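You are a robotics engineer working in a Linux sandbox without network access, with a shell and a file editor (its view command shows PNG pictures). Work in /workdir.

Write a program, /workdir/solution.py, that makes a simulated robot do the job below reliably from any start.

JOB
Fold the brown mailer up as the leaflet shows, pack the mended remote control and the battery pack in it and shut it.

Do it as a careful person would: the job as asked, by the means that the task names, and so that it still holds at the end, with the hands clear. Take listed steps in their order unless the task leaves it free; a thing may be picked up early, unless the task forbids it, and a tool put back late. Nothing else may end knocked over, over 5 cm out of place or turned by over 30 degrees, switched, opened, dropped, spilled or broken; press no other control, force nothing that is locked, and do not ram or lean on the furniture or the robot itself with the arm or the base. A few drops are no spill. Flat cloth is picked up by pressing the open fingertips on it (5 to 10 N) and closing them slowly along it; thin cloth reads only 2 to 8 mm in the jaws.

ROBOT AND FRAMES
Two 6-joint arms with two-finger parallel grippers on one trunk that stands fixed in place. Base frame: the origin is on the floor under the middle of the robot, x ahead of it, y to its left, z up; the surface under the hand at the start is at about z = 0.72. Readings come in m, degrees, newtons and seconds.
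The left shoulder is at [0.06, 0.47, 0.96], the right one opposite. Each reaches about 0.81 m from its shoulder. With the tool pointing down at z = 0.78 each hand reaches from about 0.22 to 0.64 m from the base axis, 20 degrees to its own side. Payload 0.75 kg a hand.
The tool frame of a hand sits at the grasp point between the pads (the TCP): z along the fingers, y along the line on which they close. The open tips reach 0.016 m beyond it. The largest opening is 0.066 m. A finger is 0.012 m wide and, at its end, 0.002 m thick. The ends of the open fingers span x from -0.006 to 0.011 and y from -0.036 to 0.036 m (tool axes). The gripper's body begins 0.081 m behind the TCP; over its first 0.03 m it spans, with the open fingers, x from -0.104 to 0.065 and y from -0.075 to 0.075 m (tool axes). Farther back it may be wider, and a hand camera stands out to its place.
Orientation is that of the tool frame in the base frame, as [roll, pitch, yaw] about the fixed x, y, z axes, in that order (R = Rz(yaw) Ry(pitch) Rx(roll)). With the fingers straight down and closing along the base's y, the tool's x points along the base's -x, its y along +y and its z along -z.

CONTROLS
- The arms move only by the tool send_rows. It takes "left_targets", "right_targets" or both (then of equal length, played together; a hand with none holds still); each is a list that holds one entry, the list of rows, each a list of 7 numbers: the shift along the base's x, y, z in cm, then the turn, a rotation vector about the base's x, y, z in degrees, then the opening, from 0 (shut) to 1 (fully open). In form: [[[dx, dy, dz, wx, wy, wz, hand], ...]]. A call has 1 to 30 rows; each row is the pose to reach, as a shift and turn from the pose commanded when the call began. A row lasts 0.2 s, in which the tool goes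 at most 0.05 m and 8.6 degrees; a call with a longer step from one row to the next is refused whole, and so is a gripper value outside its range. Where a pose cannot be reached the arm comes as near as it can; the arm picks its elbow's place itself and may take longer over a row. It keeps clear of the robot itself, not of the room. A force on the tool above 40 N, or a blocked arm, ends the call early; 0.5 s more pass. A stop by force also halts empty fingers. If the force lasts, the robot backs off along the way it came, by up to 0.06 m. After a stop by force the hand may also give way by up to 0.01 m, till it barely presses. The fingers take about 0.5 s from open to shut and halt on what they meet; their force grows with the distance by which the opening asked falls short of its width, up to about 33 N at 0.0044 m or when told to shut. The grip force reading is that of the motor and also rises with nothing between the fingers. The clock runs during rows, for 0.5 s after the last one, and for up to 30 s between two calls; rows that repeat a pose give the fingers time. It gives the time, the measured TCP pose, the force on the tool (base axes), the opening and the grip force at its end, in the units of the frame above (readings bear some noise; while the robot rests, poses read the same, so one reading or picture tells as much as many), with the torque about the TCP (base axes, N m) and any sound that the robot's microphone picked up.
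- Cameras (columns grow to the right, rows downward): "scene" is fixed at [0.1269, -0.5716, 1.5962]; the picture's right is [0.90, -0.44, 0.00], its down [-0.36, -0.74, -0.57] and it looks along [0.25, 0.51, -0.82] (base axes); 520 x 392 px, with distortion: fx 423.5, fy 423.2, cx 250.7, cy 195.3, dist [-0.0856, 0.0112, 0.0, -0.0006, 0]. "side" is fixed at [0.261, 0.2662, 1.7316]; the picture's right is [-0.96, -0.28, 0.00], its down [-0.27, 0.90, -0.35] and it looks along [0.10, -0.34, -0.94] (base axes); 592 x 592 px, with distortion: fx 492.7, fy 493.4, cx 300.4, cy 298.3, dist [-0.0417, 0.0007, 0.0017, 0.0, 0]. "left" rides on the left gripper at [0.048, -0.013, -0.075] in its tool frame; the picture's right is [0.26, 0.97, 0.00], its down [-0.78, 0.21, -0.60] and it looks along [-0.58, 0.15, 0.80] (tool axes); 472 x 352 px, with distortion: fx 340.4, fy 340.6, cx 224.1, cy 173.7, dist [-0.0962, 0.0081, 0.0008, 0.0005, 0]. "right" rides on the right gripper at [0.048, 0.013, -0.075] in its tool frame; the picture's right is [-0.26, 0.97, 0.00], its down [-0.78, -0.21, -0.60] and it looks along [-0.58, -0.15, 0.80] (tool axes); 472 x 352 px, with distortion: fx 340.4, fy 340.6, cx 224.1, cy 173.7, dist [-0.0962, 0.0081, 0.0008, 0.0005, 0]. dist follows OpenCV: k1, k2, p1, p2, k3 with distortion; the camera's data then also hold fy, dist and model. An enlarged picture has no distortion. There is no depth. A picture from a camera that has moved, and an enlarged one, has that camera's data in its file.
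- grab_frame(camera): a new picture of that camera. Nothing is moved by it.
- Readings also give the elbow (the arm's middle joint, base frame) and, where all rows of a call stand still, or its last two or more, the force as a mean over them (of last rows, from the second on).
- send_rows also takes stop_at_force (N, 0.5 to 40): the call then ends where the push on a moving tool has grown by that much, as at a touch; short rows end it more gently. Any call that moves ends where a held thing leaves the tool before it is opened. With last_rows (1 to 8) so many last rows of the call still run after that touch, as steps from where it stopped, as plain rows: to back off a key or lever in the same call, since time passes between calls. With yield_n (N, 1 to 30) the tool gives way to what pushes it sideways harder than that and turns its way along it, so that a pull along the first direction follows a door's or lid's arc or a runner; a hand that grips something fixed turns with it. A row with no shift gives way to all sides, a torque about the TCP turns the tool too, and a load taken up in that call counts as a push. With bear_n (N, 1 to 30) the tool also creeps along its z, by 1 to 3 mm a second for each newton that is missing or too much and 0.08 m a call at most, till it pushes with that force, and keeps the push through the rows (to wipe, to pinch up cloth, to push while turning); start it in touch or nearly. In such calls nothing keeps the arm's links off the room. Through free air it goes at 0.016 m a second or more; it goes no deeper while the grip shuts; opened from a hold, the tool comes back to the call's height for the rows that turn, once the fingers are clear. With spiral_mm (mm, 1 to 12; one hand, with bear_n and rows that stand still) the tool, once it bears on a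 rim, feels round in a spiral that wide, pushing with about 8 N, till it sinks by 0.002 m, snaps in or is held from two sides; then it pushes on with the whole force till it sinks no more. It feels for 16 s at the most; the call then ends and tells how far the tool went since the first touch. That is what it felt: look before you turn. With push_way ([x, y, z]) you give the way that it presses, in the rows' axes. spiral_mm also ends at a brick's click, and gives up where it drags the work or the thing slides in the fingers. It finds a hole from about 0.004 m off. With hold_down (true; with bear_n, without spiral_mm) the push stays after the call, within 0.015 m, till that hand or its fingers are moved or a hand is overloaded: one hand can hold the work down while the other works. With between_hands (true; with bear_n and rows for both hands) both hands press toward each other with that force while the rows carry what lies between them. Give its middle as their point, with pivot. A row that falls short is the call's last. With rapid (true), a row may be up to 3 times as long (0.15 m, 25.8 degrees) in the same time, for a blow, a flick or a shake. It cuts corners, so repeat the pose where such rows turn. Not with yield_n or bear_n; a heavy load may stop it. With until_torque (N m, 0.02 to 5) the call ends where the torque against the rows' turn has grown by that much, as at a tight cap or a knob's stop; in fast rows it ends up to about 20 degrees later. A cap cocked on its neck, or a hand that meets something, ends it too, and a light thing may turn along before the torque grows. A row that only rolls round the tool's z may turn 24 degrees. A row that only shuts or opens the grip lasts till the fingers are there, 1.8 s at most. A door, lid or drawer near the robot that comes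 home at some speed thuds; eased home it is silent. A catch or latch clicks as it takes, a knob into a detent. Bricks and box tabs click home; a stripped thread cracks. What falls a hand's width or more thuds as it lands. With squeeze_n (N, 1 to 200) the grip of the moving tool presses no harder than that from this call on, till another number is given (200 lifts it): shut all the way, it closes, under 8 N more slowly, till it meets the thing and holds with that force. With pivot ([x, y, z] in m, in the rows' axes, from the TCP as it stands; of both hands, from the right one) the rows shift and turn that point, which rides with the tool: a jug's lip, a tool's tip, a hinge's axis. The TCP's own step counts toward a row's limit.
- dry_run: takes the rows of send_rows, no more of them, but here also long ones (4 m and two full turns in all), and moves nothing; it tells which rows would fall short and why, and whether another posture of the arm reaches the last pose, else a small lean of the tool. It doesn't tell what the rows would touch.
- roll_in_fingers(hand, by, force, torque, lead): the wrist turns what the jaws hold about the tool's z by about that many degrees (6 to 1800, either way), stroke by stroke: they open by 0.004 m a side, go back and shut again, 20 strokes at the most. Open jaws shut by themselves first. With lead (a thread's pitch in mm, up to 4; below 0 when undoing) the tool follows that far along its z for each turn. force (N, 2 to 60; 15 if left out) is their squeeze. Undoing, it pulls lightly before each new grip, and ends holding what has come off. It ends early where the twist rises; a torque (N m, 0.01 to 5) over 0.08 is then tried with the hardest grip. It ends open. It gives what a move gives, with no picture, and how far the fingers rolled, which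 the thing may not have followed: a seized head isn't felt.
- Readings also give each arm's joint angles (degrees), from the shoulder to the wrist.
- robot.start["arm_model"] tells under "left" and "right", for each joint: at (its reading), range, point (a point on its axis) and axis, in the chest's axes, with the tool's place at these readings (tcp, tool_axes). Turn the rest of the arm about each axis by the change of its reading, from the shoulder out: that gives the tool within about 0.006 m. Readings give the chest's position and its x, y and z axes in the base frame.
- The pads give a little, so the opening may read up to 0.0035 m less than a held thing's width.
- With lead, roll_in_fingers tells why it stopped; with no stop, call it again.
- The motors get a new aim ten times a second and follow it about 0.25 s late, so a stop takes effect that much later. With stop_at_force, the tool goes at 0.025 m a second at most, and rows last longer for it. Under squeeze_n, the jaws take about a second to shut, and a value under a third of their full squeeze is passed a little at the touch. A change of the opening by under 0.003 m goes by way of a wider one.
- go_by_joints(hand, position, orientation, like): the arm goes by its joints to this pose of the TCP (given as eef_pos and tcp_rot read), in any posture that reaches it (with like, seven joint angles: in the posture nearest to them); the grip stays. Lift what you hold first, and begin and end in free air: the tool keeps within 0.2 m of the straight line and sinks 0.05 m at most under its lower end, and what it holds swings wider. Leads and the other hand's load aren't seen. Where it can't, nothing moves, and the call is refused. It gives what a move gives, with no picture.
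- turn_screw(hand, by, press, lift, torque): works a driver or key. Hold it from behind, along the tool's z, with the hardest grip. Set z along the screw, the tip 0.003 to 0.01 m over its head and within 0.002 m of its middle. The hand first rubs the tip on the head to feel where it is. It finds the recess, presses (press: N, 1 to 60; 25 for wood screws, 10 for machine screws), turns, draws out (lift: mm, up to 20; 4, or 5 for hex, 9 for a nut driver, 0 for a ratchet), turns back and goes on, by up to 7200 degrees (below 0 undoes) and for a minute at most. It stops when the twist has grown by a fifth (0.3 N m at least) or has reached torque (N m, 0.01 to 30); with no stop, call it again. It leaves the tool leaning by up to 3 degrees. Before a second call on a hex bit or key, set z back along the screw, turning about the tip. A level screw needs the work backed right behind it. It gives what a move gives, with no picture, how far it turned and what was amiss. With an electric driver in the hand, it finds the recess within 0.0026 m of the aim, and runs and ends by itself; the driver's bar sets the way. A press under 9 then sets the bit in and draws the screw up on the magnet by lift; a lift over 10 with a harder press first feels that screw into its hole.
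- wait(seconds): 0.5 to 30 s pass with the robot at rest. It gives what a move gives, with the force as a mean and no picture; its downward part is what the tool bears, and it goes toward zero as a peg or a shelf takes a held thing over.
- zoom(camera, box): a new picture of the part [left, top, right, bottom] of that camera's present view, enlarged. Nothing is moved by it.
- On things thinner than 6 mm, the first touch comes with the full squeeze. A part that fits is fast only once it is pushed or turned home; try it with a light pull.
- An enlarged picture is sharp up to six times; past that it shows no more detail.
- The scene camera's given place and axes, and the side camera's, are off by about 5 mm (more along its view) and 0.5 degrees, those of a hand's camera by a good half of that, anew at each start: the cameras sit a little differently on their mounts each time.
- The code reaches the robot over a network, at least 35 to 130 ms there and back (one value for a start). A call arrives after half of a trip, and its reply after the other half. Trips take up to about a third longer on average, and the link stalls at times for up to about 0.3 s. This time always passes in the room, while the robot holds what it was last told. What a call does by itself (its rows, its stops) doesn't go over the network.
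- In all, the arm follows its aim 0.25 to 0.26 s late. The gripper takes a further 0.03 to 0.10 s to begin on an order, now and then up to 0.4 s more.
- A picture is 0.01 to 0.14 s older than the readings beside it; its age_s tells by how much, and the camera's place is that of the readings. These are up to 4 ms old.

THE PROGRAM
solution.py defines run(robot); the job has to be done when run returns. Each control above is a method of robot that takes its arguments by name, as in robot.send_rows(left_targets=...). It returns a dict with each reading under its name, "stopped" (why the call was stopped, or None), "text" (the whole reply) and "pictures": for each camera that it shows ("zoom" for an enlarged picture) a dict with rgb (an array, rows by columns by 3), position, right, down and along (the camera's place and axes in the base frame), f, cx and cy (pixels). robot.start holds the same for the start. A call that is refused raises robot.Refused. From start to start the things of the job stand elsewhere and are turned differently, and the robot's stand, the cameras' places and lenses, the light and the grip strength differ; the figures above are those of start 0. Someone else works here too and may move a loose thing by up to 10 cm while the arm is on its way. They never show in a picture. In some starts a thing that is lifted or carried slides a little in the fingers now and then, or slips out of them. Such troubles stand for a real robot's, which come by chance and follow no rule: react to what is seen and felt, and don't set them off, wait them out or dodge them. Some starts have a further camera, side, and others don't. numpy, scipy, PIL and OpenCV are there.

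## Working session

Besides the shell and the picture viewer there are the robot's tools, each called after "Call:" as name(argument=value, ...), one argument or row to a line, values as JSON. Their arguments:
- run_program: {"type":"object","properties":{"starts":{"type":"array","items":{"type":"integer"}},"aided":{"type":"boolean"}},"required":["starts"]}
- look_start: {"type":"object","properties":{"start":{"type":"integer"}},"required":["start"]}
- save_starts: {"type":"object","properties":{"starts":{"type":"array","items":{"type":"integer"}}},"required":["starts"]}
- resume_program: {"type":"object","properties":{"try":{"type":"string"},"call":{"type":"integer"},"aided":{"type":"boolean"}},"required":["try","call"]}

Start 0 reads:
clock: 0.0
left_eef_pos: [0.348, 0.0532, 0.9558]
left_tcp_rot: [178.9, -0.7, 179.8]
left_wrist_force: [-0.6, -0.5, 0.0]
left_ft_torque: [-0.01, 0.0, -0.04]
left_opening: 0.0662
left_gripper_force: 0.1
left_joint angles: [55.4, 32.7, 0.0, 62.0, 0.0, 86.6, 55.1]
left_elbow: [0.1817, 0.2968, 1.1806]
right_eef_pos: [0.352, -0.3264, 0.9616]
right_tcp_rot: [-179.5, -0.9, -179.9]
right_wrist_force: [0.3, 0.6, -0.2]
right_ft_torque: [0.01, 0.0, -0.02]
right_opening: 0.0662
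right_gripper_force: 0.0
right_joint angles: [26.2, -2.5, 0.0, 112.2, 0.0, 71.3, 26.1]
right_elbow: [0.1014, -0.4515, 1.2621]
chest position: [0.0, 0.0002, 0.96]
chest axes: [[1.0, 0.0, 0.0], [0.0, 1.0, 0.0], [0.0, 0.0, 1.0]]
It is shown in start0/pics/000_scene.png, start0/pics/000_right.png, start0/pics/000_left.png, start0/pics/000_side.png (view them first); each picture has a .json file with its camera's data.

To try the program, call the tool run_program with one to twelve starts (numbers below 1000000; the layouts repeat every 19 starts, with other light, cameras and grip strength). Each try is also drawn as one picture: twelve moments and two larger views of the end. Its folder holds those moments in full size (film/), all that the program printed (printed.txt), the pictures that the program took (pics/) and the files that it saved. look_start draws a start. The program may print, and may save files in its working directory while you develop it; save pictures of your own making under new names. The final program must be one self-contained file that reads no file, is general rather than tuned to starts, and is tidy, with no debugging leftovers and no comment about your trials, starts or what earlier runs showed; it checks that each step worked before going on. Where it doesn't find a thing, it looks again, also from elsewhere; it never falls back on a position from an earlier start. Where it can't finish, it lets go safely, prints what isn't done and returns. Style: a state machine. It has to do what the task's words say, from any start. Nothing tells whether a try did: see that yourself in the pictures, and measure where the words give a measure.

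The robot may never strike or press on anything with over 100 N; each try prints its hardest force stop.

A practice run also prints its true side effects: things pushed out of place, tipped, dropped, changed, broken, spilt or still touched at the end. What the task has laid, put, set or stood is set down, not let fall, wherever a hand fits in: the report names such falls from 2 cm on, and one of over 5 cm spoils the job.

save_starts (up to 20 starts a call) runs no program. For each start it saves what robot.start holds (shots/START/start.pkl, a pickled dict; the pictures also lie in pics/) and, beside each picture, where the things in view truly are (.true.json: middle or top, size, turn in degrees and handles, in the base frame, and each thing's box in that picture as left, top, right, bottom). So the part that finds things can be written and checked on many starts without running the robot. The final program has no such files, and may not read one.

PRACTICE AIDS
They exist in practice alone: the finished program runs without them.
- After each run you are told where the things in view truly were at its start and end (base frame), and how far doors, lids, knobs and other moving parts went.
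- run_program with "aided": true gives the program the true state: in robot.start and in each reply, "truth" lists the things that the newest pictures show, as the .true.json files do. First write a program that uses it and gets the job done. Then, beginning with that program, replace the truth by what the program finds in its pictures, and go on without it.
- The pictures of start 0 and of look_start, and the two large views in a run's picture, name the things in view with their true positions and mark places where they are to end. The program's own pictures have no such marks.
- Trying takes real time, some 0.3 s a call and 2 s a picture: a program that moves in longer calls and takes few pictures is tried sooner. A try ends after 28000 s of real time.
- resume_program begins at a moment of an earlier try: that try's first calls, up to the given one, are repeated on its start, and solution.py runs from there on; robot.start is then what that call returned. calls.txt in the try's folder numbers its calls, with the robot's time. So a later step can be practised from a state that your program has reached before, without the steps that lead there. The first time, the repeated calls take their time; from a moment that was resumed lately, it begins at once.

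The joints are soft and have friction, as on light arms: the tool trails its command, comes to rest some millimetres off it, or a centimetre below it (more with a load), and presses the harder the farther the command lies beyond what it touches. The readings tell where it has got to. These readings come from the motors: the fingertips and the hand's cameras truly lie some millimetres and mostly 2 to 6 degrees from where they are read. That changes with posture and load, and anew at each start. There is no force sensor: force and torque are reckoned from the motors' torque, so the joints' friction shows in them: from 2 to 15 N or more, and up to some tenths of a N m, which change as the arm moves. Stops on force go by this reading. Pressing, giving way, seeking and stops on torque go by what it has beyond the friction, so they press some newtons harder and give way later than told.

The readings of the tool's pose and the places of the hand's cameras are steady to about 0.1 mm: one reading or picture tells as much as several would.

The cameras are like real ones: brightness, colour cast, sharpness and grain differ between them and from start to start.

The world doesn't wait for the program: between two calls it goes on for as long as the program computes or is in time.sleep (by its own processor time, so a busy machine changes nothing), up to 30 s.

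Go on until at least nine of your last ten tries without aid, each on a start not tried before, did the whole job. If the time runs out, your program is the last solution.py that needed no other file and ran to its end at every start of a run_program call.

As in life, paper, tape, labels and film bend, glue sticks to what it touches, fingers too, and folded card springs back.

```bash
cd /workdir; ls -laR . | head -50; cat start0/pics/*.json; nproc; free -g; python3 -c "import sys; print(sys.version)"; pip list 2>/dev/null
```

```text
.:
total 16
drwxr-xr-x  4 agent agent 4096 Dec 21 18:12 .
drwxr-xr-x 22 root  root  4096 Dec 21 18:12 ..
drwxr-xr-x  2 agent agent 4096 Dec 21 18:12 pics
drwxr-xr-x  3 agent agent 4096 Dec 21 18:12 start0

./pics:
total 8
drwxr-xr-x 2 agent agent 4096 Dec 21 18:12 .
drwxr-xr-x 4 agent agent 4096 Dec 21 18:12 ..

./start0:
total 12
drwxr-xr-x 3 agent agent 4096 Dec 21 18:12 .
drwxr-xr-x 4 agent agent 4096 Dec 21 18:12 ..
drwxr-xr-x 2 agent agent 4096 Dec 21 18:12 pics

./start0/pics:
total 1160
drwxr-xr-x 2 agent agent   4096 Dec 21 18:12 .
drwxr-xr-x 3 agent agent   4096 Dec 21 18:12 ..
-rw-r--r-- 1 agent agent    275 Jan  1  1970 000_left.json
-rw-r--r-- 1 agent agent 211559 Jan  1  1970 000_left.png
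-rw-r--r-- 1 agent agent    277 Jan  1  1970 000_right.json
-rw-r--r-- 1 agent agent 179083 Jan  1  1970 000_right.png
-rw-r--r-- 1 agent agent    274 Jan  1  1970 000_scene.json
-rw-r--r-- 1 agent agent 300632 Jan  1  1970 000_scene.png
-rw-r--r-- 1 agent agent    273 Jan  1  1970 000_side.json
-rw-r--r-- 1 agent agent 463331 Jan  1  1970 000_side.png
{"position": [0.3006, 0.0396, 1.0313], "right": [-0.2519, 0.9675, 0.0211], "down": [0.7843, 0.1914, 0.5901], "along": [0.5669, 0.1652, -0.807], "f": 340.4, "cx": 224.1, "cy": 173.7, "fy": 340.6, "dist": [-0.0962, 0.0081, 0.0008, 0.0005, 0], "model": "radial", "age_s": 0.036}{"position": [0.3053, -0.3125, 1.0362], "right": [0.2545, 0.9669, -0.0128], "down": [0.785, -0.199, 0.5867], "along": [0.5647, -0.1594, -0.8097], "f": 340.4, "cx": 224.1, "cy": 173.7, "fy": 340.6, "dist": [-0.0962, 0.0081, 0.0008, 0.0005, 0], "model": "radial", "age_s": 0.041}{"position": [0.1269, -0.5716, 1.5962], "right": [0.8987, -0.4386, 0.0], "down": [-0.3614, -0.7406, -0.5664], "along": [0.2484, 0.509, -0.8241], "f": 423.5, "cx": 250.7, "cy": 195.3, "fy": 423.2, "dist": [-0.0856, 0.0112, 0.0, -0.0006, 0], "model": "radial", "age_s": 0.066}{"position": [0.261, 0.2662, 1.7316], "right": [-0.9587, -0.2844, 0.0], "down": [-0.2664, 0.8979, -0.3504], "along": [0.0996, -0.3359, -0.9366], "f": 492.7, "cx": 300.4, "cy": 298.3, "fy": 493.4, "dist": [-0.0417, 0.0007, 0.0017, 0.0, 0], "model": "radial", "age_s": 0.077}2
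               total        used        free      shared  buff/cache   available
Mem:               3           0           3           0           0           3
Swap:              0           0           0
3.13.15 (main, Aug  5 2026, 12:25:43) [GCC 15.3.0]
```

View /workdir/start0/pics/000_scene.png

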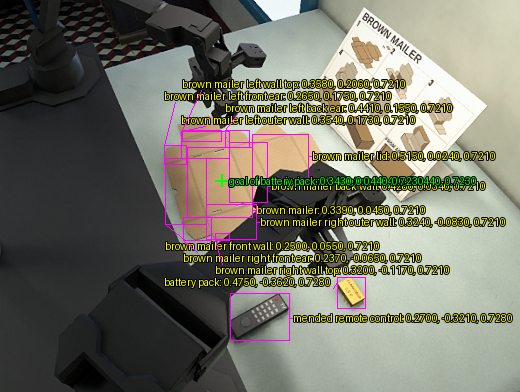

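View /workdir/start0/pics/000_side.png

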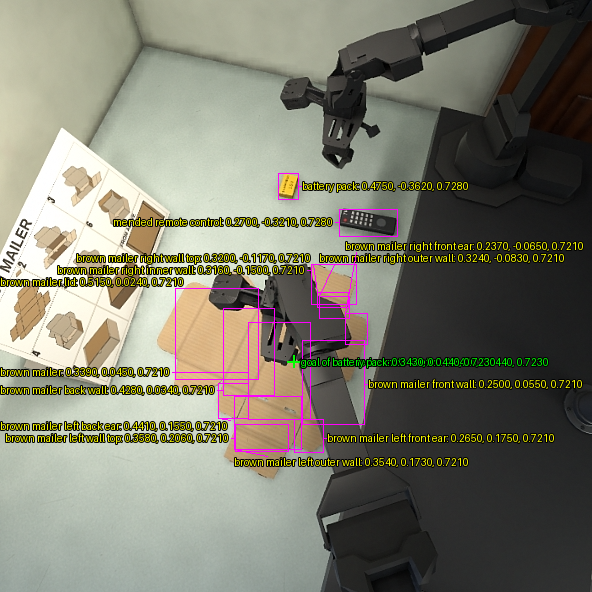

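View /workdir/start0/pics/000_left.png

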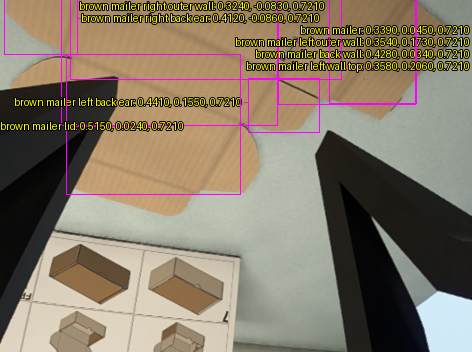

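View /workdir/start0/pics/000_right.png

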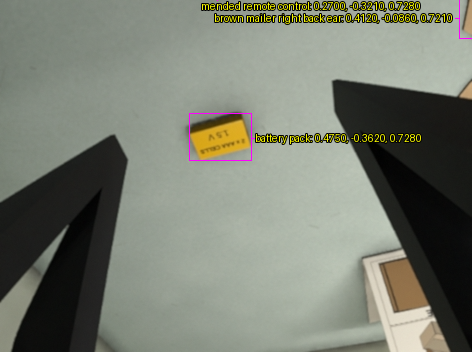

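Call:
save_starts(
  starts=[0,1,2,3,4,5,6,7,8,9,10,11,12,13,14,15,16,17,18],
)

```text
shots/0: start.pkl, pics/000_scene.true.json, pics/000_right.true.json, pics/000_left.true.json, pics/000_side.true.json
shots/1: start.pkl, pics/000_scene.true.json, pics/000_right.true.json, pics/000_left.true.json, pics/000_side.true.json
shots/2: start.pkl, pics/000_scene.true.json, pics/000_right.true.json, pics/000_left.true.json, pics/000_side.true.json
shots/3: start.pkl, pics/000_scene.true.json, pics/000_right.true.json, pics/000_left.true.json, pics/000_side.true.json
shots/4: start.pkl, pics/000_scene.true.json, pics/000_right.true.json, pics/000_left.true.json, pics/000_side.true.json
shots/5: start.pkl, pics/000_scene.true.json, pics/000_right.true.json, pics/000_left.true.json, pics/000_side.true.json
shots/6: start.pkl, pics/000_scene.true.json, pics/000_right.true.json, pics/000_left.true.json, pics/000_side.true.json
shots/7: start.pkl, pics/000_scene.true.json, pics/000_right.true.json, pics/000_left.true.json, pics/000_side.true.json
shots/8: start.pkl, pics/000_scene.true.json, pics/000_right.true.json, pics/000_left.true.json, pics/000_side.true.json
shots/9: start.pkl, pics/000_scene.true.json, pics/000_right.true.json, pics/000_left.true.json, pics/000_side.true.json
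shots/10: start.pkl, pics/000_scene.true.json, pics/000_right.true.json, pics/000_left.true.json, pics/000_side.true.json
shots/11: start.pkl, pics/000_scene.true.json, pics/000_right.true.json, pics/000_left.true.json, pics/000_side.true.json
shots/12: start.pkl, pics/000_scene.true.json, pics/000_right.true.json, pics/000_left.true.json, pics/000_side.true.json
shots/13: start.pkl, pics/000_scene.true.json, pics/000_right.true.json, pics/000_left.true.json, pics/000_side.true.json
shots/14: start.pkl, pics/000_scene.true.json, pics/000_right.true.json, pics/000_left.true.json, pics/000_side.true.json
shots/15: start.pkl, pics/000_scene.true.json, pics/000_right.true.json, pics/000_left.true.json, pics/000_side.true.json
shots/16: start.pkl, pics/000_scene.true.json, pics/000_right.true.json, pics/000_left.true.json, pics/000_side.true.json
shots/17: start.pkl, pics/000_scene.true.json, pics/000_right.true.json, pics/000_left.true.json, pics/000_side.true.json
shots/18: start.pkl, pics/000_scene.true.json, pics/000_right.true.json, pics/000_left.true.json, pics/000_side.true.json
```

```bash
cd /workdir; ls shots/0 shots/0/pics; python3 -c "
import json
d=json.load(open('shots/0/pics/000_scene.true.json'))
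print(type(d))
if isinstance(d,dict):
    for k,v in d.items():
        if isinstance(v,list):
            print(k)
            for e in v: print('  ',e)
        else: print(k,v)
else:
    for e in d: print(e)
import pickle
s=pickle.load(open('shots/0/start.pkl','rb'))
for k,v in s.items():
    if k!='pictures': print(k,v)
    else:
        for c,p in v.items(): print(c,{a:(b if a!='rgb' else b.shape) for a,b in p.items()})
"; python3 -c "
import numpy, scipy, cv2, PIL; print(numpy.__version__, scipy.__version__, cv2.__version__, PIL.__version__)
import importlib
for m in ['matplotlib','mujoco','sklearn','skimage','torch','numba']:
    try: importlib.import_module(m); print(m,'ok')
    except Exception as e: print(m,'no')
"; which gcc g++ cc
```

```text
shots/0:
pics
start.pkl

shots/0/pics:
000_left.json
000_left.png
000_left.true.json
000_right.json
000_right.png
000_right.true.json
000_scene.json
000_scene.png
000_scene.true.json
000_side.json
000_side.png
000_side.true.json
<class 'dict'>
time_s 0.0
things
   {'name': 'brown mailer', 'centre': [0.339, 0.045, 0.721], 'size': [0.196, 0.118, 0.003], 'yaw': -97.0, 'tilt': 0, 'foot_top_z': [0.72, 0.723], 'box': [187, 147, 252, 217]}
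   {'name': 'mended remote control', 'centre': [0.27, -0.321, 0.728], 'size': [0.042, 0.128, 0.016], 'yaw': -86.0, 'tilt': 0, 'foot_top_z': [0.72, 0.736], 'box': [230, 293, 289, 340]}
   {'name': 'brown mailer inside', 'top': [0.343, 0.044, 0.723], 'size': [0.152, 0.091], 'yaw': -97.0}
   {'name': 'battery pack', 'centre': [0.475, -0.362, 0.728], 'size': [0.056, 0.034, 0.016], 'yaw': -88.0, 'tilt': 0, 'foot_top_z': [0.72, 0.736], 'box': [337, 277, 365, 308]}
   {'name': 'brown mailer back wall', 'centre': [0.428, 0.034, 0.721], 'moves': 'turns', 'axis': [-0.12, -0.99, 0.0], 'pivot': [0.397, 0.038, 0.721], 'now': -0.0, 'shut_open': [90.0, 0.0], 'box': [229, 142, 267, 202]}
   {'name': 'brown mailer front wall', 'centre': [0.25, 0.055, 0.721], 'moves': 'turns', 'axis': [0.12, 0.99, 0.0], 'pivot': [0.28, 0.052, 0.721], 'now': 0.0, 'shut_open': [90.0, 0.0], 'box': [165, 158, 206, 224]}
   {'name': 'brown mailer left outer wall', 'centre': [0.354, 0.173, 0.721], 'moves': 'turns', 'axis': [0.99, -0.12, 0.0], 'pivot': [0.35, 0.142, 0.721], 'now': -0.0, 'shut_open': [90.0, 0.0], 'box': [181, 131, 229, 158]}
   {'name': 'brown mailer right outer wall', 'centre': [0.324, -0.083, 0.721], 'moves': 'turns', 'axis': [-0.99, 0.12, 0.0], 'pivot': [0.327, -0.053, 0.721], 'now': -0.0, 'shut_open': [90.0, 0.0], 'box': [206, 204, 256, 239]}
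   {'name': 'brown mailer left back ear', 'centre': [0.441, 0.155, 0.721], 'handles': [[0.439, 0.176, 0.721]], 'moves': 'turns', 'axis': [0.99, -0.12, 0.0], 'pivot': [0.44, 0.128, 0.721], 'now': 0.0, 'shut_open': [90.0, 0.0], 'box': [225, 130, 249, 147]}
   {'name': 'brown mailer right back ear', 'centre': [0.412, -0.086, 0.721], 'handles': [[0.406, -0.106, 0.721]], 'moves': 'turns', 'axis': [-0.99, 0.12, 0.0], 'pivot': [0.417, -0.06, 0.721], 'now': 0.0, 'shut_open': [90.0, 0.0]}
   {'name': 'brown mailer left front ear', 'centre': [0.265, 0.175, 0.721], 'handles': [[0.272, 0.195, 0.721]], 'moves': 'turns', 'axis': [0.99, -0.12, 0.0], 'pivot': [0.26, 0.149, 0.721], 'now': -0.0, 'shut_open': [90.0, 0.0], 'box': [164, 145, 186, 164]}
   {'name': 'brown mailer left wall top', 'centre': [0.358, 0.206, 0.721], 'moves': 'turns', 'axis': [0.99, -0.12, 0.0], 'pivot': [0.357, 0.203, 0.721], 'now': 0.0, 'shut_open': [90.0, 0.0], 'box': [182, 130, 221, 141]}
   {'name': 'brown mailer right front ear', 'centre': [0.237, -0.065, 0.721], 'handles': [[0.239, -0.086, 0.721]], 'moves': 'turns', 'axis': [-0.99, 0.12, 0.0], 'pivot': [0.238, -0.039, 0.721], 'now': -0.0, 'shut_open': [90.0, 0.0], 'box': [183, 217, 211, 240]}
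   {'name': 'brown mailer lid', 'centre': [0.515, 0.024, 0.721], 'moves': 'turns', 'axis': [-0.12, -0.99, 0.0], 'pivot': [0.458, 0.031, 0.721], 'now': -0.0, 'shut_open': [90.0, 0.0], 'box': [252, 134, 308, 178]}
   {'name': 'brown mailer right wall top', 'centre': [0.32, -0.117, 0.721], 'moves': 'turns', 'axis': [-0.99, 0.12, 0.0], 'pivot': [0.32, -0.114, 0.721], 'now': 0.0, 'shut_open': [90.0, 0.0], 'box': [215, 233, 229, 240]}
   {'name': 'brown mailer right inner wall', 'centre': [0.316, -0.15, 0.721], 'handles': [[0.313, -0.172, 0.721]], 'moves': 'turns', 'axis': [-0.99, 0.12, 0.0], 'pivot': [0.319, -0.12, 0.721], 'now': 0.0, 'shut_open': [90.0, 0.0]}
stopped None
text clock: 0.0
left_eef_pos: [0.348, 0.0532, 0.9558]
left_tcp_rot: [178.9, -0.7, 179.8]
left_wrist_force: [-0.6, -0.5, 0.0]
left_ft_torque: [-0.01, 0.0, -0.04]
left_opening: 0.0662
left_gripper_force: 0.1
left_joint angles: [55.4, 32.7, 0.0, 62.0, 0.0, 86.6, 55.1]
left_elbow: [0.1817, 0.2968, 1.1806]
right_eef_pos: [0.352, -0.3264, 0.9616]
right_tcp_rot: [-179.5, -0.9, -179.9]
right_wrist_force: [0.3, 0.6, -0.2]
right_ft_torque: [0.01, 0.0, -0.02]
right_opening: 0.0662
right_gripper_force: 0.0
right_joint angles: [26.2, -2.5, 0.0, 112.2, 0.0, 71.3, 26.1]
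right_elbow: [0.1014, -0.4515, 1.2621]
chest position: [0.0, 0.0002, 0.96]
chest axes: [[1.0, 0.0, 0.0], [0.0, 1.0, 0.0], [0.0, 0.0, 1.0]]
clock 0.0
left_eef_pos [0.348, 0.0532, 0.9558]
left_tcp_rot [178.9, -0.7, 179.8]
left_wrist_force [-0.6, -0.5, 0.0]
left_ft_torque [-0.01, 0.0, -0.04]
left_opening 0.0662
left_gripper_force 0.1
left_joint angles [55.4, 32.7, 0.0, 62.0, 0.0, 86.6, 55.1]
left_elbow [0.1817, 0.2968, 1.1806]
right_eef_pos [0.352, -0.3264, 0.9616]
right_tcp_rot [-179.5, -0.9, -179.9]
right_wrist_force [0.3, 0.6, -0.2]
right_ft_torque [0.01, 0.0, -0.02]
right_opening 0.0662
right_gripper_force 0.0
right_joint angles [26.2, -2.5, 0.0, 112.2, 0.0, 71.3, 26.1]
right_elbow [0.1014, -0.4515, 1.2621]
chest position [0.0, 0.0002, 0.96]
chest axes [[1.0, 0.0, 0.0], [0.0, 1.0, 0.0], [0.0, 0.0, 1.0]]
scene {'position': array([ 0.1269, -0.5716,  1.5962]), 'right': array([ 0.8987, -0.4386,  0.    ]), 'down': array([-0.3614, -0.7406, -0.5664]), 'along': array([ 0.2484,  0.509 , -0.8241]), 'f': 423.5, 'cx': 250.7, 'cy': 195.3, 'fy': 423.2, 'dist': array([-0.0856,  0.0112,  0.    , -0.0006,  0.    ]), 'model': 'radial', 'age_s': 0.066, 'rgb': (392, 520, 3)}
right {'position': array([ 0.3053, -0.3125,  1.0362]), 'right': array([ 0.2545,  0.9669, -0.0128]), 'down': array([ 0.785 , -0.199 ,  0.5867]), 'along': array([ 0.5647, -0.1594, -0.8097]), 'f': 340.4, 'cx': 224.1, 'cy': 173.7, 'fy': 340.6, 'dist': array([-0.0962,  0.0081,  0.0008,  0.0005,  0.    ]), 'model': 'radial', 'age_s': 0.041, 'rgb': (352, 472, 3)}
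left {'position': array([0.3006, 0.0396, 1.0313]), 'right': array([-0.2519,  0.9675,  0.0211]), 'down': array([0.7843, 0.1914, 0.5901]), 'along': array([ 0.5669,  0.1652, -0.807 ]), 'f': 340.4, 'cx': 224.1, 'cy': 173.7, 'fy': 340.6, 'dist': array([-0.0962,  0.0081,  0.0008,  0.0005,  0.    ]), 'model': 'radial', 'age_s': 0.036, 'rgb': (352, 472, 3)}
side {'position': array([0.261 , 0.2662, 1.7316]), 'right': array([-0.9587, -0.2844,  0.    ]), 'down': array([-0.2664,  0.8979, -0.3504]), 'along': array([ 0.0996, -0.3359, -0.9366]), 'f': 492.7, 'cx': 300.4, 'cy': 298.3, 'fy': 493.4, 'dist': array([-0.0417,  0.0007,  0.0017,  0.    ,  0.    ]), 'model': 'radial', 'age_s': 0.077, 'rgb': (592, 592, 3)}
arm_model {'left': {'at': [55.36, 32.7, 0.0, 62.03, 0.0, 86.6, 55.11], 'range': [[-175.0, 175.0], [-104.0, 70.0], [0.0, 0.0], [2.0, 178.0], [-175.0, 175.0], [-105.0, 126.0], [-175.0, 175.0]], 'point': [[0.06, 0.47, -0.0481], [0.06, 0.47, 0.0], [0.06, 0.47, 0.0], [0.1806, 0.2954, 0.2203], [0.2939, 0.1314, 0.2038], [0.3506, 0.0494, 0.1955], [0.3492, 0.0515, 0.0908]], 'axis': [[0.0, 0.0, -1.0], [0.8227, 0.5684, 0.0], [0.0, 0.0, 0.0], [0.8227, 0.5684, 0.0], [-0.5665, 0.8199, 0.0826], [0.8227, 0.5684, -0.0001], [0.0133, -0.0192, 0.9997]], 'slides': [False, False, False, False, False, False, False], 'tcp': [0.348, 0.0533, -0.0042], 'tool_axes': [[-0.9999, 0.0035, 0.0126], [0.0037, 0.9998, 0.0191], [-0.0125, 0.0192, -0.9997]]}, 'right': {'at': [26.23, -2.48, 0.0, 112.17, -0.02, 71.32, 26.08], 'range': [[-175.0, 175.0], [-104.0, 70.0], [0.0, 0.0], [2.0, 178.0], [-175.0, 175.0], [-105.0, 126.0], [-175.0, 175.0]], 'point': [[0.06, -0.47, -0.048], [0.06, -0.47, 0.0], [0.06, -0.47, 0.0], [0.1017, -0.4494, 0.3023], [0.2706, -0.3662, 0.2349], [0.3551, -0.3246, 0.2012], [0.3534, -0.3254, 0.0965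]], 'axis': [[0.0, 0.0, 1.0], [-0.442, 0.897, 0.0], [0.0, 0.0, 0.0], [-0.442, 0.897, 0.0], [0.8446, 0.4162, -0.3369], [-0.4421, 0.897, -0.0003], [-0.0157, -0.0081, -0.9998]], 'slides': [False, False, False, False, False, False, False], 'tcp': [0.352, -0.3262, 0.0015], 'tool_axes': [[-0.9999, -0.002, 0.0149], [-0.0021, 1.0, -0.0081], [-0.0149, -0.0081, -0.9999]]}}
2.3.5 1.16.1 4.12.0 12.3.0
matplotlib no
mujoco ok
sklearn no
skimage no
torch no
numba nowhich: no gcc in (/usr/local/sbin:/usr/local/bin:/usr/sbin:/usr/bin:/sbin:/bin)
which: no g++ in (/usr/local/sbin:/usr/local/bin:/usr/sbin:/usr/bin:/sbin:/bin)
which: no cc in (/usr/local/sbin:/usr/local/bin:/usr/sbin:/usr/bin:/sbin:/bin)
```

```bash
cd /workdir; mkdir -p dev view; cat > dev/mont.py <<'E'
import cv2, numpy as np, sys
def mont(ims, cols, w=None, labels=None):
    out=[]
    h0,w0=ims[0].shape[:2]
    if w is None: w=w0
    h=int(h0*w/w0)
    for i,im in enumerate(ims):
        s=min(w/im.shape[1],h/im.shape[0])
        r=cv2.resize(im,(int(im.shape[1]*s),int(im.shape[0]*s)),interpolation=cv2.INTER_AREA if s<1 else cv2.INTER_CUBIC)
        c=np.zeros((h,w,3),np.uint8); c[:r.shape[0],:r.shape[1]]=r
        if labels: 
            cv2.putText(c,str(labels[i]),(4,16),0,0.5,(0,0,0),3); cv2.putText(c,str(labels[i]),(4,16),0,0.5,(0,255,255),1)
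        out.append(c)
    while len(out)%cols: out.append(np.zeros_like(out[0]))
    return np.vstack([np.hstack(out[i:i+cols]) for i in range(0,len(out),cols)])
if __name__=='__main__':
    o=sys.argv[1]; cols=int(sys.argv[2]); w=int(sys.argv[3]); fs=sys.argv[4:]
    cv2.imwrite(o,mont([cv2.imread(f) for f in fs],cols,w,[ '/'.join(f.split('/')[-3:]).replace('/pics','').replace('.png','') for f in fs]))
E
python3 dev/mont.py view/a.png 4 480 $(for i in 0 1 2 3 4 5 6 7 8 9 10 11; do echo shots/$i/pics/000_scene.png; done)
python3 - <<'E'
import json
for i in range(19):
    T={}
    for c in ['scene','side','left','right']:
        for t in json.load(open(f'/workdir/shots/{i}/pics/000_{c}.true.json'))['things']: T[t['name']]=t
    print(i,[ (n[:8],T[n]['centre'],T[n]['size'],T[n]['yaw']) for n in T if 'yaw' in T[n] and 'centre' in T[n]])
print(T.keys())
E
```

```text
0 [('brown ma', [0.339, 0.045, 0.721], [0.196, 0.118, 0.003], -97.0), ('mended r', [0.27, -0.321, 0.728], [0.042, 0.128, 0.016], -86.0), ('battery ', [0.475, -0.362, 0.728], [0.056, 0.034, 0.016], -88.0)]
1 [('brown ma', [0.324, -0.006, 0.721], [0.196, 0.118, 0.003], -129.0), ('mended r', [0.304, -0.343, 0.728], [0.042, 0.128, 0.016], -63.0), ('battery ', [0.454, -0.37, 0.728], [0.056, 0.034, 0.016], -108.0)]
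2 [('brown ma', [0.326, 0.012, 0.721], [0.196, 0.118, 0.003], -55.0), ('mended r', [0.248, -0.323, 0.728], [0.042, 0.128, 0.016], -93.0), ('battery ', [0.473, -0.335, 0.728], [0.056, 0.034, 0.016], -110.0)]
3 [('brown ma', [0.323, 0.057, 0.721], [0.196, 0.118, 0.003], -66.0), ('mended r', [0.32, -0.329, 0.728], [0.042, 0.128, 0.016], -111.0), ('battery ', [0.447, -0.333, 0.728], [0.056, 0.034, 0.016], -88.0)]
4 [('brown ma', [0.281, 0.007, 0.721], [0.196, 0.118, 0.003], -89.0), ('mended r', [0.332, -0.328, 0.728], [0.042, 0.128, 0.016], -115.0), ('battery ', [0.486, -0.394, 0.728], [0.056, 0.034, 0.016], -116.0)]
5 [('brown ma', [0.292, 0.044, 0.721], [0.196, 0.118, 0.003], -89.0), ('mended r', [0.331, -0.366, 0.728], [0.042, 0.128, 0.016], -85.0), ('battery ', [0.475, -0.388, 0.728], [0.056, 0.034, 0.016], -97.0)]
6 [('brown ma', [0.311, 0.039, 0.721], [0.196, 0.118, 0.003], -126.0), ('mended r', [0.312, -0.314, 0.728], [0.042, 0.128, 0.016], -109.0), ('battery ', [0.468, -0.324, 0.728], [0.056, 0.034, 0.016], -97.0)]
7 [('brown ma', [0.295, 0.055, 0.721], [0.196, 0.118, 0.003], -86.0), ('mended r', [0.278, -0.357, 0.728], [0.042, 0.128, 0.016], -94.0), ('battery ', [0.424, -0.351, 0.728], [0.056, 0.034, 0.016], -101.0)]
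8 [('brown ma', [0.284, 0.066, 0.721], [0.196, 0.118, 0.003], -104.0), ('mended r', [0.264, -0.309, 0.728], [0.042, 0.128, 0.016], -106.0), ('battery ', [0.446, -0.315, 0.728], [0.056, 0.034, 0.016], -75.0)]
9 [('brown ma', [0.344, 0.085, 0.721], [0.196, 0.118, 0.003], -70.0), ('mended r', [0.303, -0.315, 0.728], [0.042, 0.128, 0.016], -121.0), ('battery ', [0.49, -0.317, 0.728], [0.056, 0.034, 0.016], -109.0)]
10 [('brown ma', [0.297, 0.023, 0.721], [0.196, 0.118, 0.003], -93.0), ('mended r', [0.319, -0.323, 0.728], [0.042, 0.128, 0.016], -59.0), ('battery ', [0.489, -0.375, 0.728], [0.056, 0.034, 0.016], -84.0)]
11 [('brown ma', [0.316, -0.001, 0.721], [0.196, 0.118, 0.003], -84.0), ('mended r', [0.298, -0.304, 0.728], [0.042, 0.128, 0.016], -78.0), ('battery ', [0.422, -0.343, 0.728], [0.056, 0.034, 0.016], -92.0)]
12 [('brown ma', [0.303, 0.06, 0.721], [0.196, 0.118, 0.003], -104.0), ('mended r', [0.303, -0.299, 0.728], [0.042, 0.128, 0.016], -86.0), ('battery ', [0.41, -0.367, 0.728], [0.056, 0.034, 0.016], -90.0)]
13 [('brown ma', [0.298, 0.064, 0.721], [0.196, 0.118, 0.003], -64.0), ('mended r', [0.314, -0.312, 0.728], [0.042, 0.128, 0.016], -87.0), ('battery ', [0.427, -0.321, 0.728], [0.056, 0.034, 0.016], -62.0)]
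14 [('brown ma', [0.272, 0.072, 0.721], [0.196, 0.118, 0.003], -81.0), ('mended r', [0.301, -0.344, 0.728], [0.042, 0.128, 0.016], -81.0), ('battery ', [0.444, -0.319, 0.728], [0.056, 0.034, 0.016], -80.0)]
15 [('brown ma', [0.31, 0.04, 0.721], [0.196, 0.118, 0.003], -105.0), ('mended r', [0.258, -0.32, 0.728], [0.042, 0.128, 0.016], -84.0), ('battery ', [0.487, -0.385, 0.728], [0.056, 0.034, 0.016], -76.0)]
16 [('brown ma', [0.294, 0.036, 0.721], [0.196, 0.118, 0.003], -110.0), ('mended r', [0.301, -0.346, 0.728], [0.042, 0.128, 0.016], -66.0), ('battery ', [0.474, -0.387, 0.728], [0.056, 0.034, 0.016], -115.0)]
17 [('brown ma', [0.27, 0.232, 0.721], [0.196, 0.118, 0.003], -26.0), ('mended r', [0.447, -0.071, 0.728], [0.042, 0.128, 0.016], -64.0), ('battery ', [0.544, 0.094, 0.728], [0.056, 0.034, 0.016], -33.0), ('mailer l', [0.526, 0.533, 0.853], [0.42, 0.193, 0.265], -41.0)]
18 [('brown ma', [0.287, 0.074, 0.721], [0.196, 0.118, 0.003], -96.0), ('mended r', [0.318, -0.318, 0.728], [0.042, 0.128, 0.016], -55.0), ('battery ', [0.45, -0.341, 0.728], [0.056, 0.034, 0.016], -64.0)]
dict_keys(['brown mailer', 'mended remote control', 'brown mailer inside', 'battery pack', 'brown mailer back wall', 'brown mailer right back ear', 'brown mailer lid', 'brown mailer right outer wall', 'brown mailer right lid wing', 'brown mailer right wall top', 'brown mailer left back ear', 'brown mailer front wall', 'brown mailer left outer wall', 'brown mailer right front ear', 'brown mailer right inner wall', 'brown mailer left lid wing'])
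```

View /workdir/view/a.png

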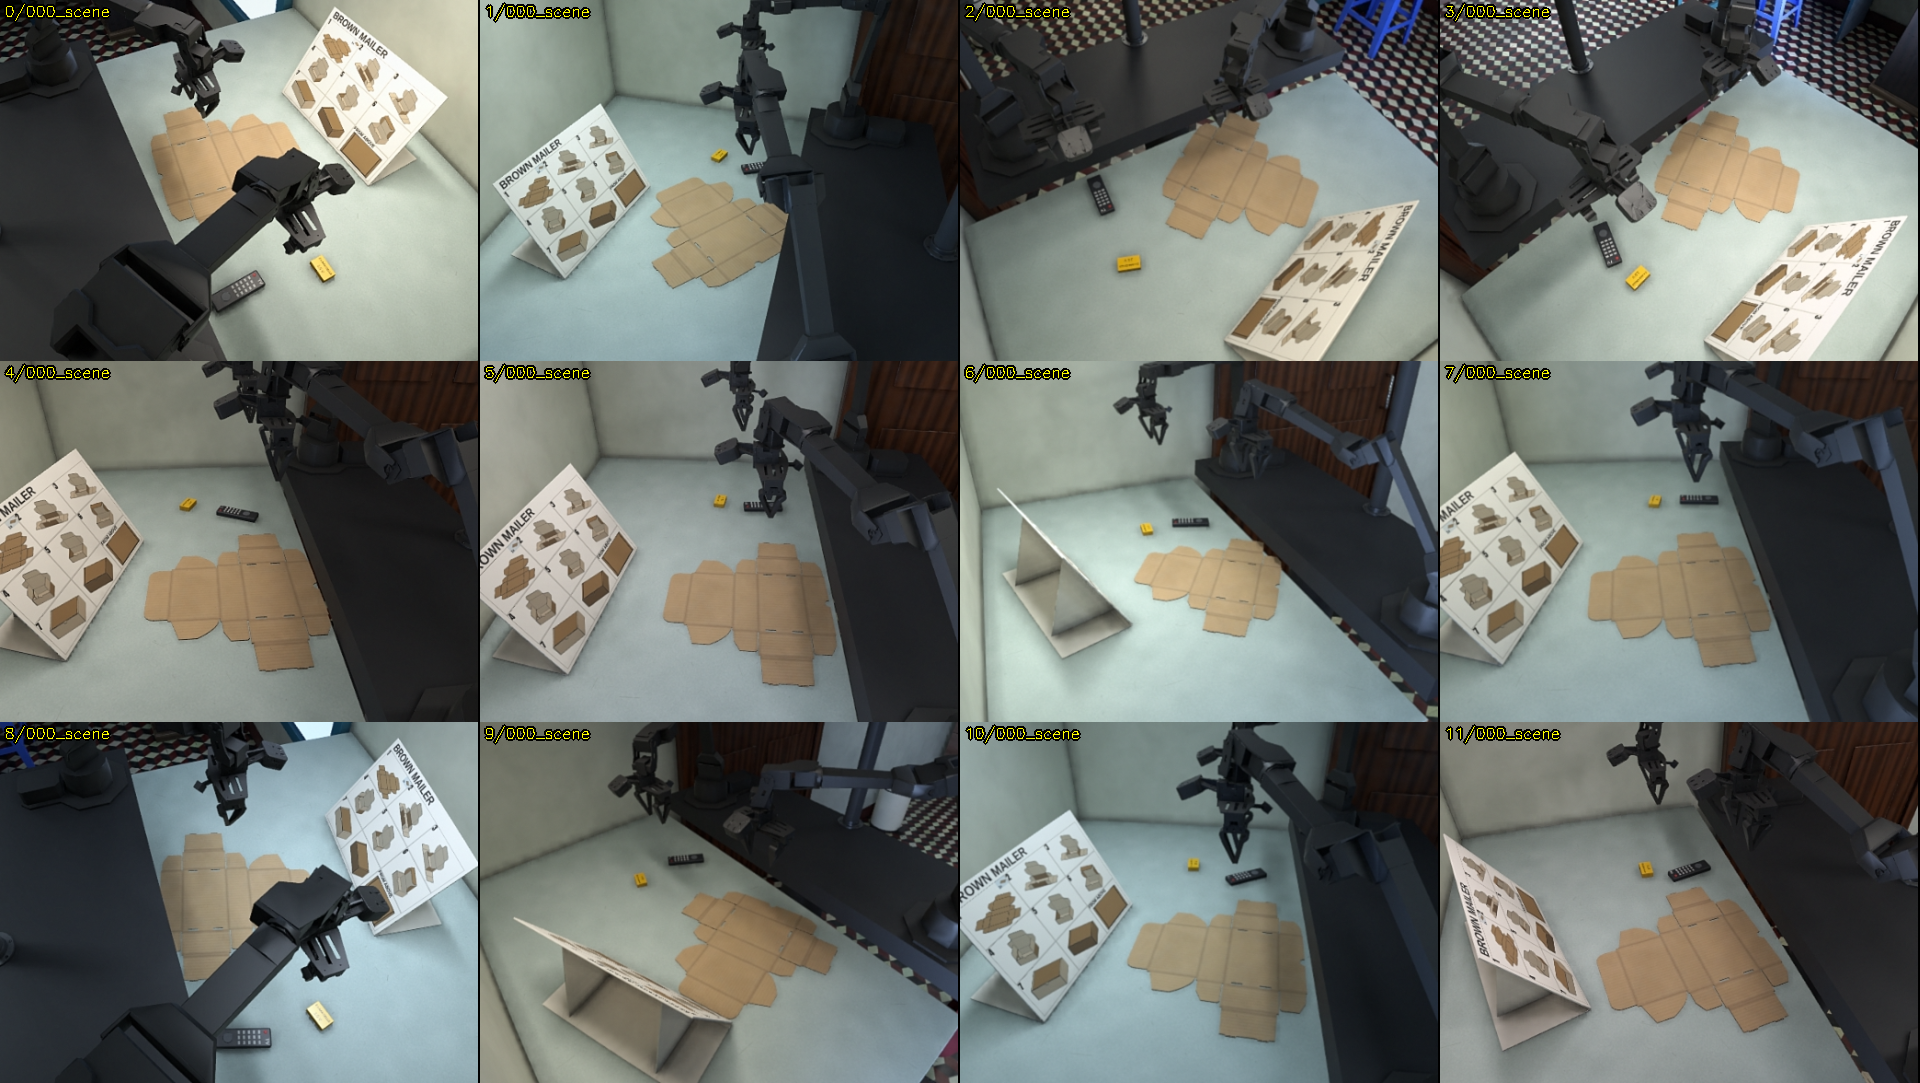

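```bash
cd /workdir; python3 dev/mont.py view/a.png 4 480 $(for i in 12 13 14 15 16 17 18; do echo shots/$i/pics/000_scene.png; done) shots/17/pics/000_side.png shots/17/pics/000_left.png shots/17/pics/000_right.png shots/4/pics/000_side.png shots/2/pics/000_side.png
python3 - <<'E'
import pickle,numpy as np
for i in range(19):
    s=pickle.load(open(f'/workdir/shots/{i}/start.pkl','rb'))
    print(i,s['left_eef_pos'],s['left_tcp_rot'],s['right_eef_pos'],s['right_tcp_rot'],s['chest position'])
    for c,p in s['pictures'].items():
        print('     ',c,p['position'],p['along'],p['f'],p['rgb'].shape)
E
```

```text
0 [0.348, 0.0532, 0.9558] [178.9, -0.7, 179.8] [0.352, -0.3264, 0.9616] [-179.5, -0.9, -179.9] [0.0, 0.0002, 0.96]
      scene [ 0.1269 -0.5716  1.5962] [ 0.2484  0.509  -0.8241] 423.5 (392, 520, 3)
      right [ 0.3053 -0.3125  1.0362] [ 0.5647 -0.1594 -0.8097] 340.4 (352, 472, 3)
      left [0.3006 0.0396 1.0313] [ 0.5669  0.1652 -0.807 ] 340.4 (352, 472, 3)
      side [0.261  0.2662 1.7316] [ 0.0996 -0.3359 -0.9366] 492.7 (592, 592, 3)
1 [0.2891, -0.0026, 1.0555] [179.3, -0.4, 179.6] [0.3577, -0.4149, 1.0424] [-179.8, -1.0, -179.9] [0.0001, -0.0, 0.9601]
      scene [0.1442 0.8717 1.6435] [ 0.2125 -0.7507 -0.6255] 494.4 (392, 520, 3)
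      right [ 0.31   -0.4023  1.1167] [ 0.563  -0.1538 -0.812 ] 340.4 (352, 472, 3)
      left [ 0.2411 -0.0164  1.131 ] [ 0.5727  0.1602 -0.804 ] 340.4 (352, 472, 3)
      side [ 0.4098 -0.0489  1.7939] [-0.0388 -0.0767 -0.9963] 451.8 (592, 592, 3)
2 [0.3507, 0.03, 0.9532] [178.8, -0.8, 179.8] [0.3297, -0.3493, 1.0392] [-179.6, -0.9, -179.8] [-0.0, -0.0001, 0.96]
      scene [ 0.859  -0.3748  1.6326] [-0.4884  0.2695 -0.83  ] 417.3 (392, 520, 3)
      right [ 0.2838 -0.3363  1.1137] [ 0.565  -0.1564 -0.8102] 340.4 (352, 472, 3)
      left [0.3038 0.0161 1.0287] [ 0.567   0.167  -0.8066] 340.4 (352, 472, 3)
      side [ 0.2528 -0.1529  1.8212] [ 0.122   0.006  -0.9925] 511.9 (592, 592, 3)
3 [0.347, 0.0638, 1.0279] [179.0, -0.8, 179.7] [0.3963, -0.3223, 1.0302] [-179.6, -1.0, -179.8] [0.0, 0.0, 0.9602]
      scene [ 0.7008 -0.4621  1.5805] [-0.3916  0.3915 -0.8327] 372.8 (392, 520, 3)
      right [ 0.3504 -0.3093  1.1049] [ 0.5623 -0.1575 -0.8117] 340.4 (352, 472, 3)
      left [0.2999 0.0502 1.1033] [ 0.5661  0.1636 -0.8079] 340.4 (352, 472, 3)
      side [ 0.0304 -0.106   2.0664] [ 0.2582  0.041  -0.9652] 756.0 (592, 592, 3)
4 [0.289, 0.0004, 1.0322] [178.7, -0.6, 179.7] [0.3078, -0.3205, 1.0423] [-179.5, -0.8, -179.9] [0.0002, -0.0001, 0.9601]
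      scene [0.4107 0.6542 1.3312] [-0.0447 -0.8117 -0.5823] 405.4 (392, 520, 3)
      right [ 0.2616 -0.3073  1.1168] [ 0.5655 -0.1594 -0.8093] 340.4 (352, 472, 3)
      left [ 0.2419 -0.0133  1.1077] [ 0.5687  0.1673 -0.8053] 340.4 (352, 472, 3)
      side [0.4698 0.0681 2.099 ] [-0.123  -0.0818 -0.989 ] 618.1 (592, 592, 3)
5 [0.3518, 0.0103, 0.9925] [178.8, -0.9, 179.6] [0.412, -0.3416, 1.0305] [-179.6, -1.0, -179.8] [-0.0, -0.0002, 0.96]
      scene [0.415  0.6845 1.4295] [ 0.0728 -0.7601 -0.6457] 404.7 (392, 520, 3)
      right [ 0.3648 -0.3276  1.1054] [ 0.5629 -0.1563 -0.8116] 340.4 (352, 472, 3)
      left [ 0.3046 -0.0036  1.0682] [ 0.5653  0.1661 -0.808 ] 340.4 (352, 472, 3)
      side [0.0711 0.085  1.7512] [ 0.2786 -0.1459 -0.9493] 480.4 (592, 592, 3)
6 [0.2881, 0.0178, 1.0529] [178.8, -0.7, 179.6] [0.4214, -0.3509, 1.0346] [-179.6, -1.0, -179.9] [-0.0001, 0.0, 0.9601]
      scene [0.8371 0.9554 1.4934] [-0.3158 -0.7907 -0.5244] 494.4 (392, 520, 3)
      right [ 0.3751 -0.3373  1.1094] [ 0.5629 -0.1586 -0.8111] 340.4 (352, 472, 3)
      left [0.2408 0.004  1.1282] [ 0.5686  0.1654 -0.8058] 340.4 (352, 472, 3)
      side [ 0.3428 -0.3588  1.7581] [ 0.0452  0.22   -0.9745] 525.7 (592, 592, 3)
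7 [0.3504, 0.0441, 1.0279] [178.8, -0.8, 179.8] [0.3264, -0.3171, 1.0281] [-179.4, -0.9, -179.8] [-0.0001, 0.0001, 0.96]
      scene [0.4162 0.7235 1.3443] [-0.0227 -0.8149 -0.5792] 406.9 (392, 520, 3)
      right [ 0.2798 -0.3035  1.1026] [ 0.566  -0.1577 -0.8092] 340.4 (352, 472, 3)
      left [0.3032 0.0304 1.1033] [ 0.5678  0.1668 -0.8061] 340.4 (352, 472, 3)
      side [0.2257 0.0146 1.7754] [ 0.0894 -0.0636 -0.994 ] 442.9 (592, 592, 3)
8 [0.3451, 0.0749, 1.0239] [178.9, -0.8, 179.8] [0.3725, -0.2711, 1.0117] [-179.4, -0.9, -179.8] [0.0001, -0.0001, 0.9601]
      scene [ 0.1765 -0.4993  1.6163] [ 0.1611  0.5046 -0.8482] 437.6 (392, 520, 3)
      right [ 0.3249 -0.2576  1.0862] [ 0.5633 -0.1585 -0.8109] 340.4 (352, 472, 3)
      left [0.2976 0.0608 1.0994] [ 0.5647  0.1668 -0.8082] 340.4 (352, 472, 3)
      side [0.2144 0.1284 1.7533] [ 0.1147 -0.1638 -0.9798] 442.5 (592, 592, 3)
9 [0.345, 0.0737, 0.9706] [178.8, -0.8, 179.7] [0.4368, -0.2579, 0.9764] [-179.4, -1.0, -179.7] [0.0002, -0.0, 0.9599]
      scene [0.8711 0.5325 1.4598] [-0.4646 -0.5684 -0.679 ] 376.2 (392, 520, 3)
      right [ 0.3891 -0.2452  1.0512] [ 0.5638 -0.1576 -0.8107] 340.4 (352, 472, 3)
      left [0.2976 0.0593 1.0462] [ 0.5677  0.1671 -0.8061] 340.4 (352, 472, 3)
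      side [ 0.2462 -0.0736  1.8224] [ 0.1176 -0.0574 -0.9914] 498.8 (592, 592, 3)
10 [0.3528, 0.0116, 1.0012] [178.8, -0.7, 179.7] [0.35, -0.2969, 0.9839] [-179.5, -0.9, -179.8] [-0.0001, 0.0001, 0.96]
      scene [0.3473 0.6922 1.356 ] [ 0.1088 -0.8013 -0.5883] 420.5 (392, 520, 3)
      right [ 0.3038 -0.2837  1.0584] [ 0.5633 -0.1591 -0.8108] 340.4 (352, 472, 3)
      left [ 0.3057 -0.0021  1.0765] [ 0.5665  0.1654 -0.8073] 340.4 (352, 472, 3)
      side [0.1821 0.0302 1.7652] [ 0.1687 -0.0739 -0.9829] 535.8 (592, 592, 3)
11 [0.2882, -0.0082, 1.0352] [178.8, -0.6, 179.6] [0.3825, -0.3643, 0.9615] [-179.6, -0.9, -179.8] [-0.0, 0.0, 0.9598]
      scene [0.5886 0.5816 1.4497] [-0.1891 -0.713  -0.6752] 434.3 (392, 520, 3)
      right [ 0.3362 -0.352   1.0359] [ 0.5637 -0.1545 -0.8114] 340.4 (352, 472, 3)
      left [ 0.2409 -0.0222  1.1105] [ 0.5696  0.166  -0.805 ] 340.4 (352, 472, 3)
      side [ 0.1849 -0.391   2.0854] [ 0.1406  0.1666 -0.976 ] 756.0 (592, 592, 3)
12 [0.3515, 0.0349, 1.0227] [178.8, -0.8, 179.7] [0.448, -0.3957, 0.9485] [-179.7, -1.1, -179.9] [-0.0, 0.0, 0.9602]
      scene [-0.046  -0.3539  1.5824] [ 0.4487  0.3379 -0.8274] 381.9 (392, 520, 3)
      right [ 0.4021 -0.3828  1.0234] [ 0.5609 -0.1558 -0.8132] 340.4 (352, 472, 3)
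      left [0.3045 0.0208 1.0981] [ 0.5661  0.1668 -0.8072] 340.4 (352, 472, 3)
      side [0.2421 0.2468 1.6974] [ 0.1644 -0.3314 -0.929 ] 465.7 (592, 592, 3)
13 [0.351, 0.0317, 0.9708] [178.9, -0.8, 179.7] [0.4051, -0.3588, 0.9983] [-179.6, -1.0, -179.9] [-0.0, 0.0, 0.9601]
      scene [ 0.2072 -0.5704  1.5775] [ 0.1355  0.5581 -0.8186] 421.3 (392, 520, 3)
      right [ 0.359  -0.3449  1.0727] [ 0.5637 -0.1568 -0.8109] 340.4 (352, 472, 3)
      left [0.3037 0.0181 1.0465] [ 0.5673  0.1652 -0.8067] 340.4 (352, 472, 3)
      side [0.0936 0.0546 1.732 ] [ 0.2544 -0.1379 -0.9572] 477.6 (592, 592, 3)
14 [0.284, 0.0504, 1.0518] [178.9, -0.8, 179.8] [0.4372, -0.3402, 1.0427] [-179.7, -1.1, -179.9] [0.0002, 0.0001, 0.9599]
      scene [ 0.8645 -0.4143  1.5488] [-0.5512  0.3489 -0.7579] 400.3 (392, 520, 3)
      right [ 0.3907 -0.3279  1.1176] [ 0.5623 -0.1568 -0.8119] 340.4 (352, 472, 3)
      left [0.2372 0.036  1.1275] [ 0.5676  0.1662 -0.8064] 340.4 (352, 472, 3)
      side [0.1713 0.0592 1.7831] [ 0.1414 -0.1668 -0.9758] 479.1 (592, 592, 3)
15 [0.3503, 0.0397, 1.0107] [178.9, -0.8, 179.7] [0.428, -0.4135, 1.0313] [-179.8, -1.1, 180.0] [-0.0, 0.0001, 0.96]
      scene [ 0.8704 -0.2883  1.6245] [-0.5261  0.1898 -0.8289] 403.4 (392, 520, 3)
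      right [ 0.3804 -0.4005  1.1063] [ 0.5617 -0.1557 -0.8125] 340.4 (352, 472, 3)
      left [0.3026 0.0257 1.0863] [ 0.5664  0.1647 -0.8075] 340.4 (352, 472, 3)
      side [ 0.0116 -0.1447  1.7364] [ 0.3566 -0.0075 -0.9342] 567.9 (592, 592, 3)
16 [0.3505, 0.0357, 0.9766] [178.8, -0.8, 179.7] [0.3765, -0.4055, 1.0209] [-179.8, -1.0, 180.0] [-0.0001, -0.0001, 0.96]
      scene [0.0567 0.9223 1.5105] [ 0.2528 -0.7923 -0.5553] 494.4 (392, 520, 3)
      right [ 0.3286 -0.3922  1.0958] [ 0.5628 -0.1549 -0.812 ] 340.4 (352, 472, 3)
      left [0.3029 0.0214 1.0521] [ 0.5662  0.1661 -0.8074] 340.4 (352, 472, 3)
      side [ 0.0965 -0.2324  1.7004] [ 0.2694  0.1174 -0.9559] 508.1 (592, 592, 3)
17 [0.4292, 0.4225, 1.0364] [179.7, -1.2, 179.9] [0.2875, -0.0045, 1.0529] [-178.8, -0.7, -179.5] [0.0, 0.0001, 0.9602]
      scene [0.9236 0.1897 1.5334] [-0.6505 -0.0645 -0.7567] 437.8 (392, 520, 3)
      right [0.2411 0.0092 1.127 ] [ 0.5698 -0.1639 -0.8053] 340.4 (352, 472, 3)
      left [0.3827 0.4096 1.1128] [ 0.5603  0.157  -0.8133] 340.4 (352, 472, 3)
      side [ 0.2688 -0.1317  1.7279] [ 0.0686  0.2658 -0.9616] 479.2 (592, 592, 3)
18 [0.3497, 0.0407, 0.9638] [178.9, -0.8, 179.7] [0.3404, -0.3258, 1.0545] [-179.5, -0.9, -179.9] [-0.0002, 0.0, 0.9598]
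      scene [0.6271 0.6907 1.358 ] [-0.2623 -0.7714 -0.5798] 419.9 (392, 520, 3)
      right [ 0.294  -0.3131  1.129 ] [ 0.565  -0.1578 -0.8099] 340.4 (352, 472, 3)
      left [0.3026 0.0269 1.0394] [ 0.5665  0.1668 -0.807 ] 340.4 (352, 472, 3)
      side [ 0.2726 -0.0173  1.7865] [ 0.0708 -0.0806 -0.9942] 490.7 (592, 592, 3)
```

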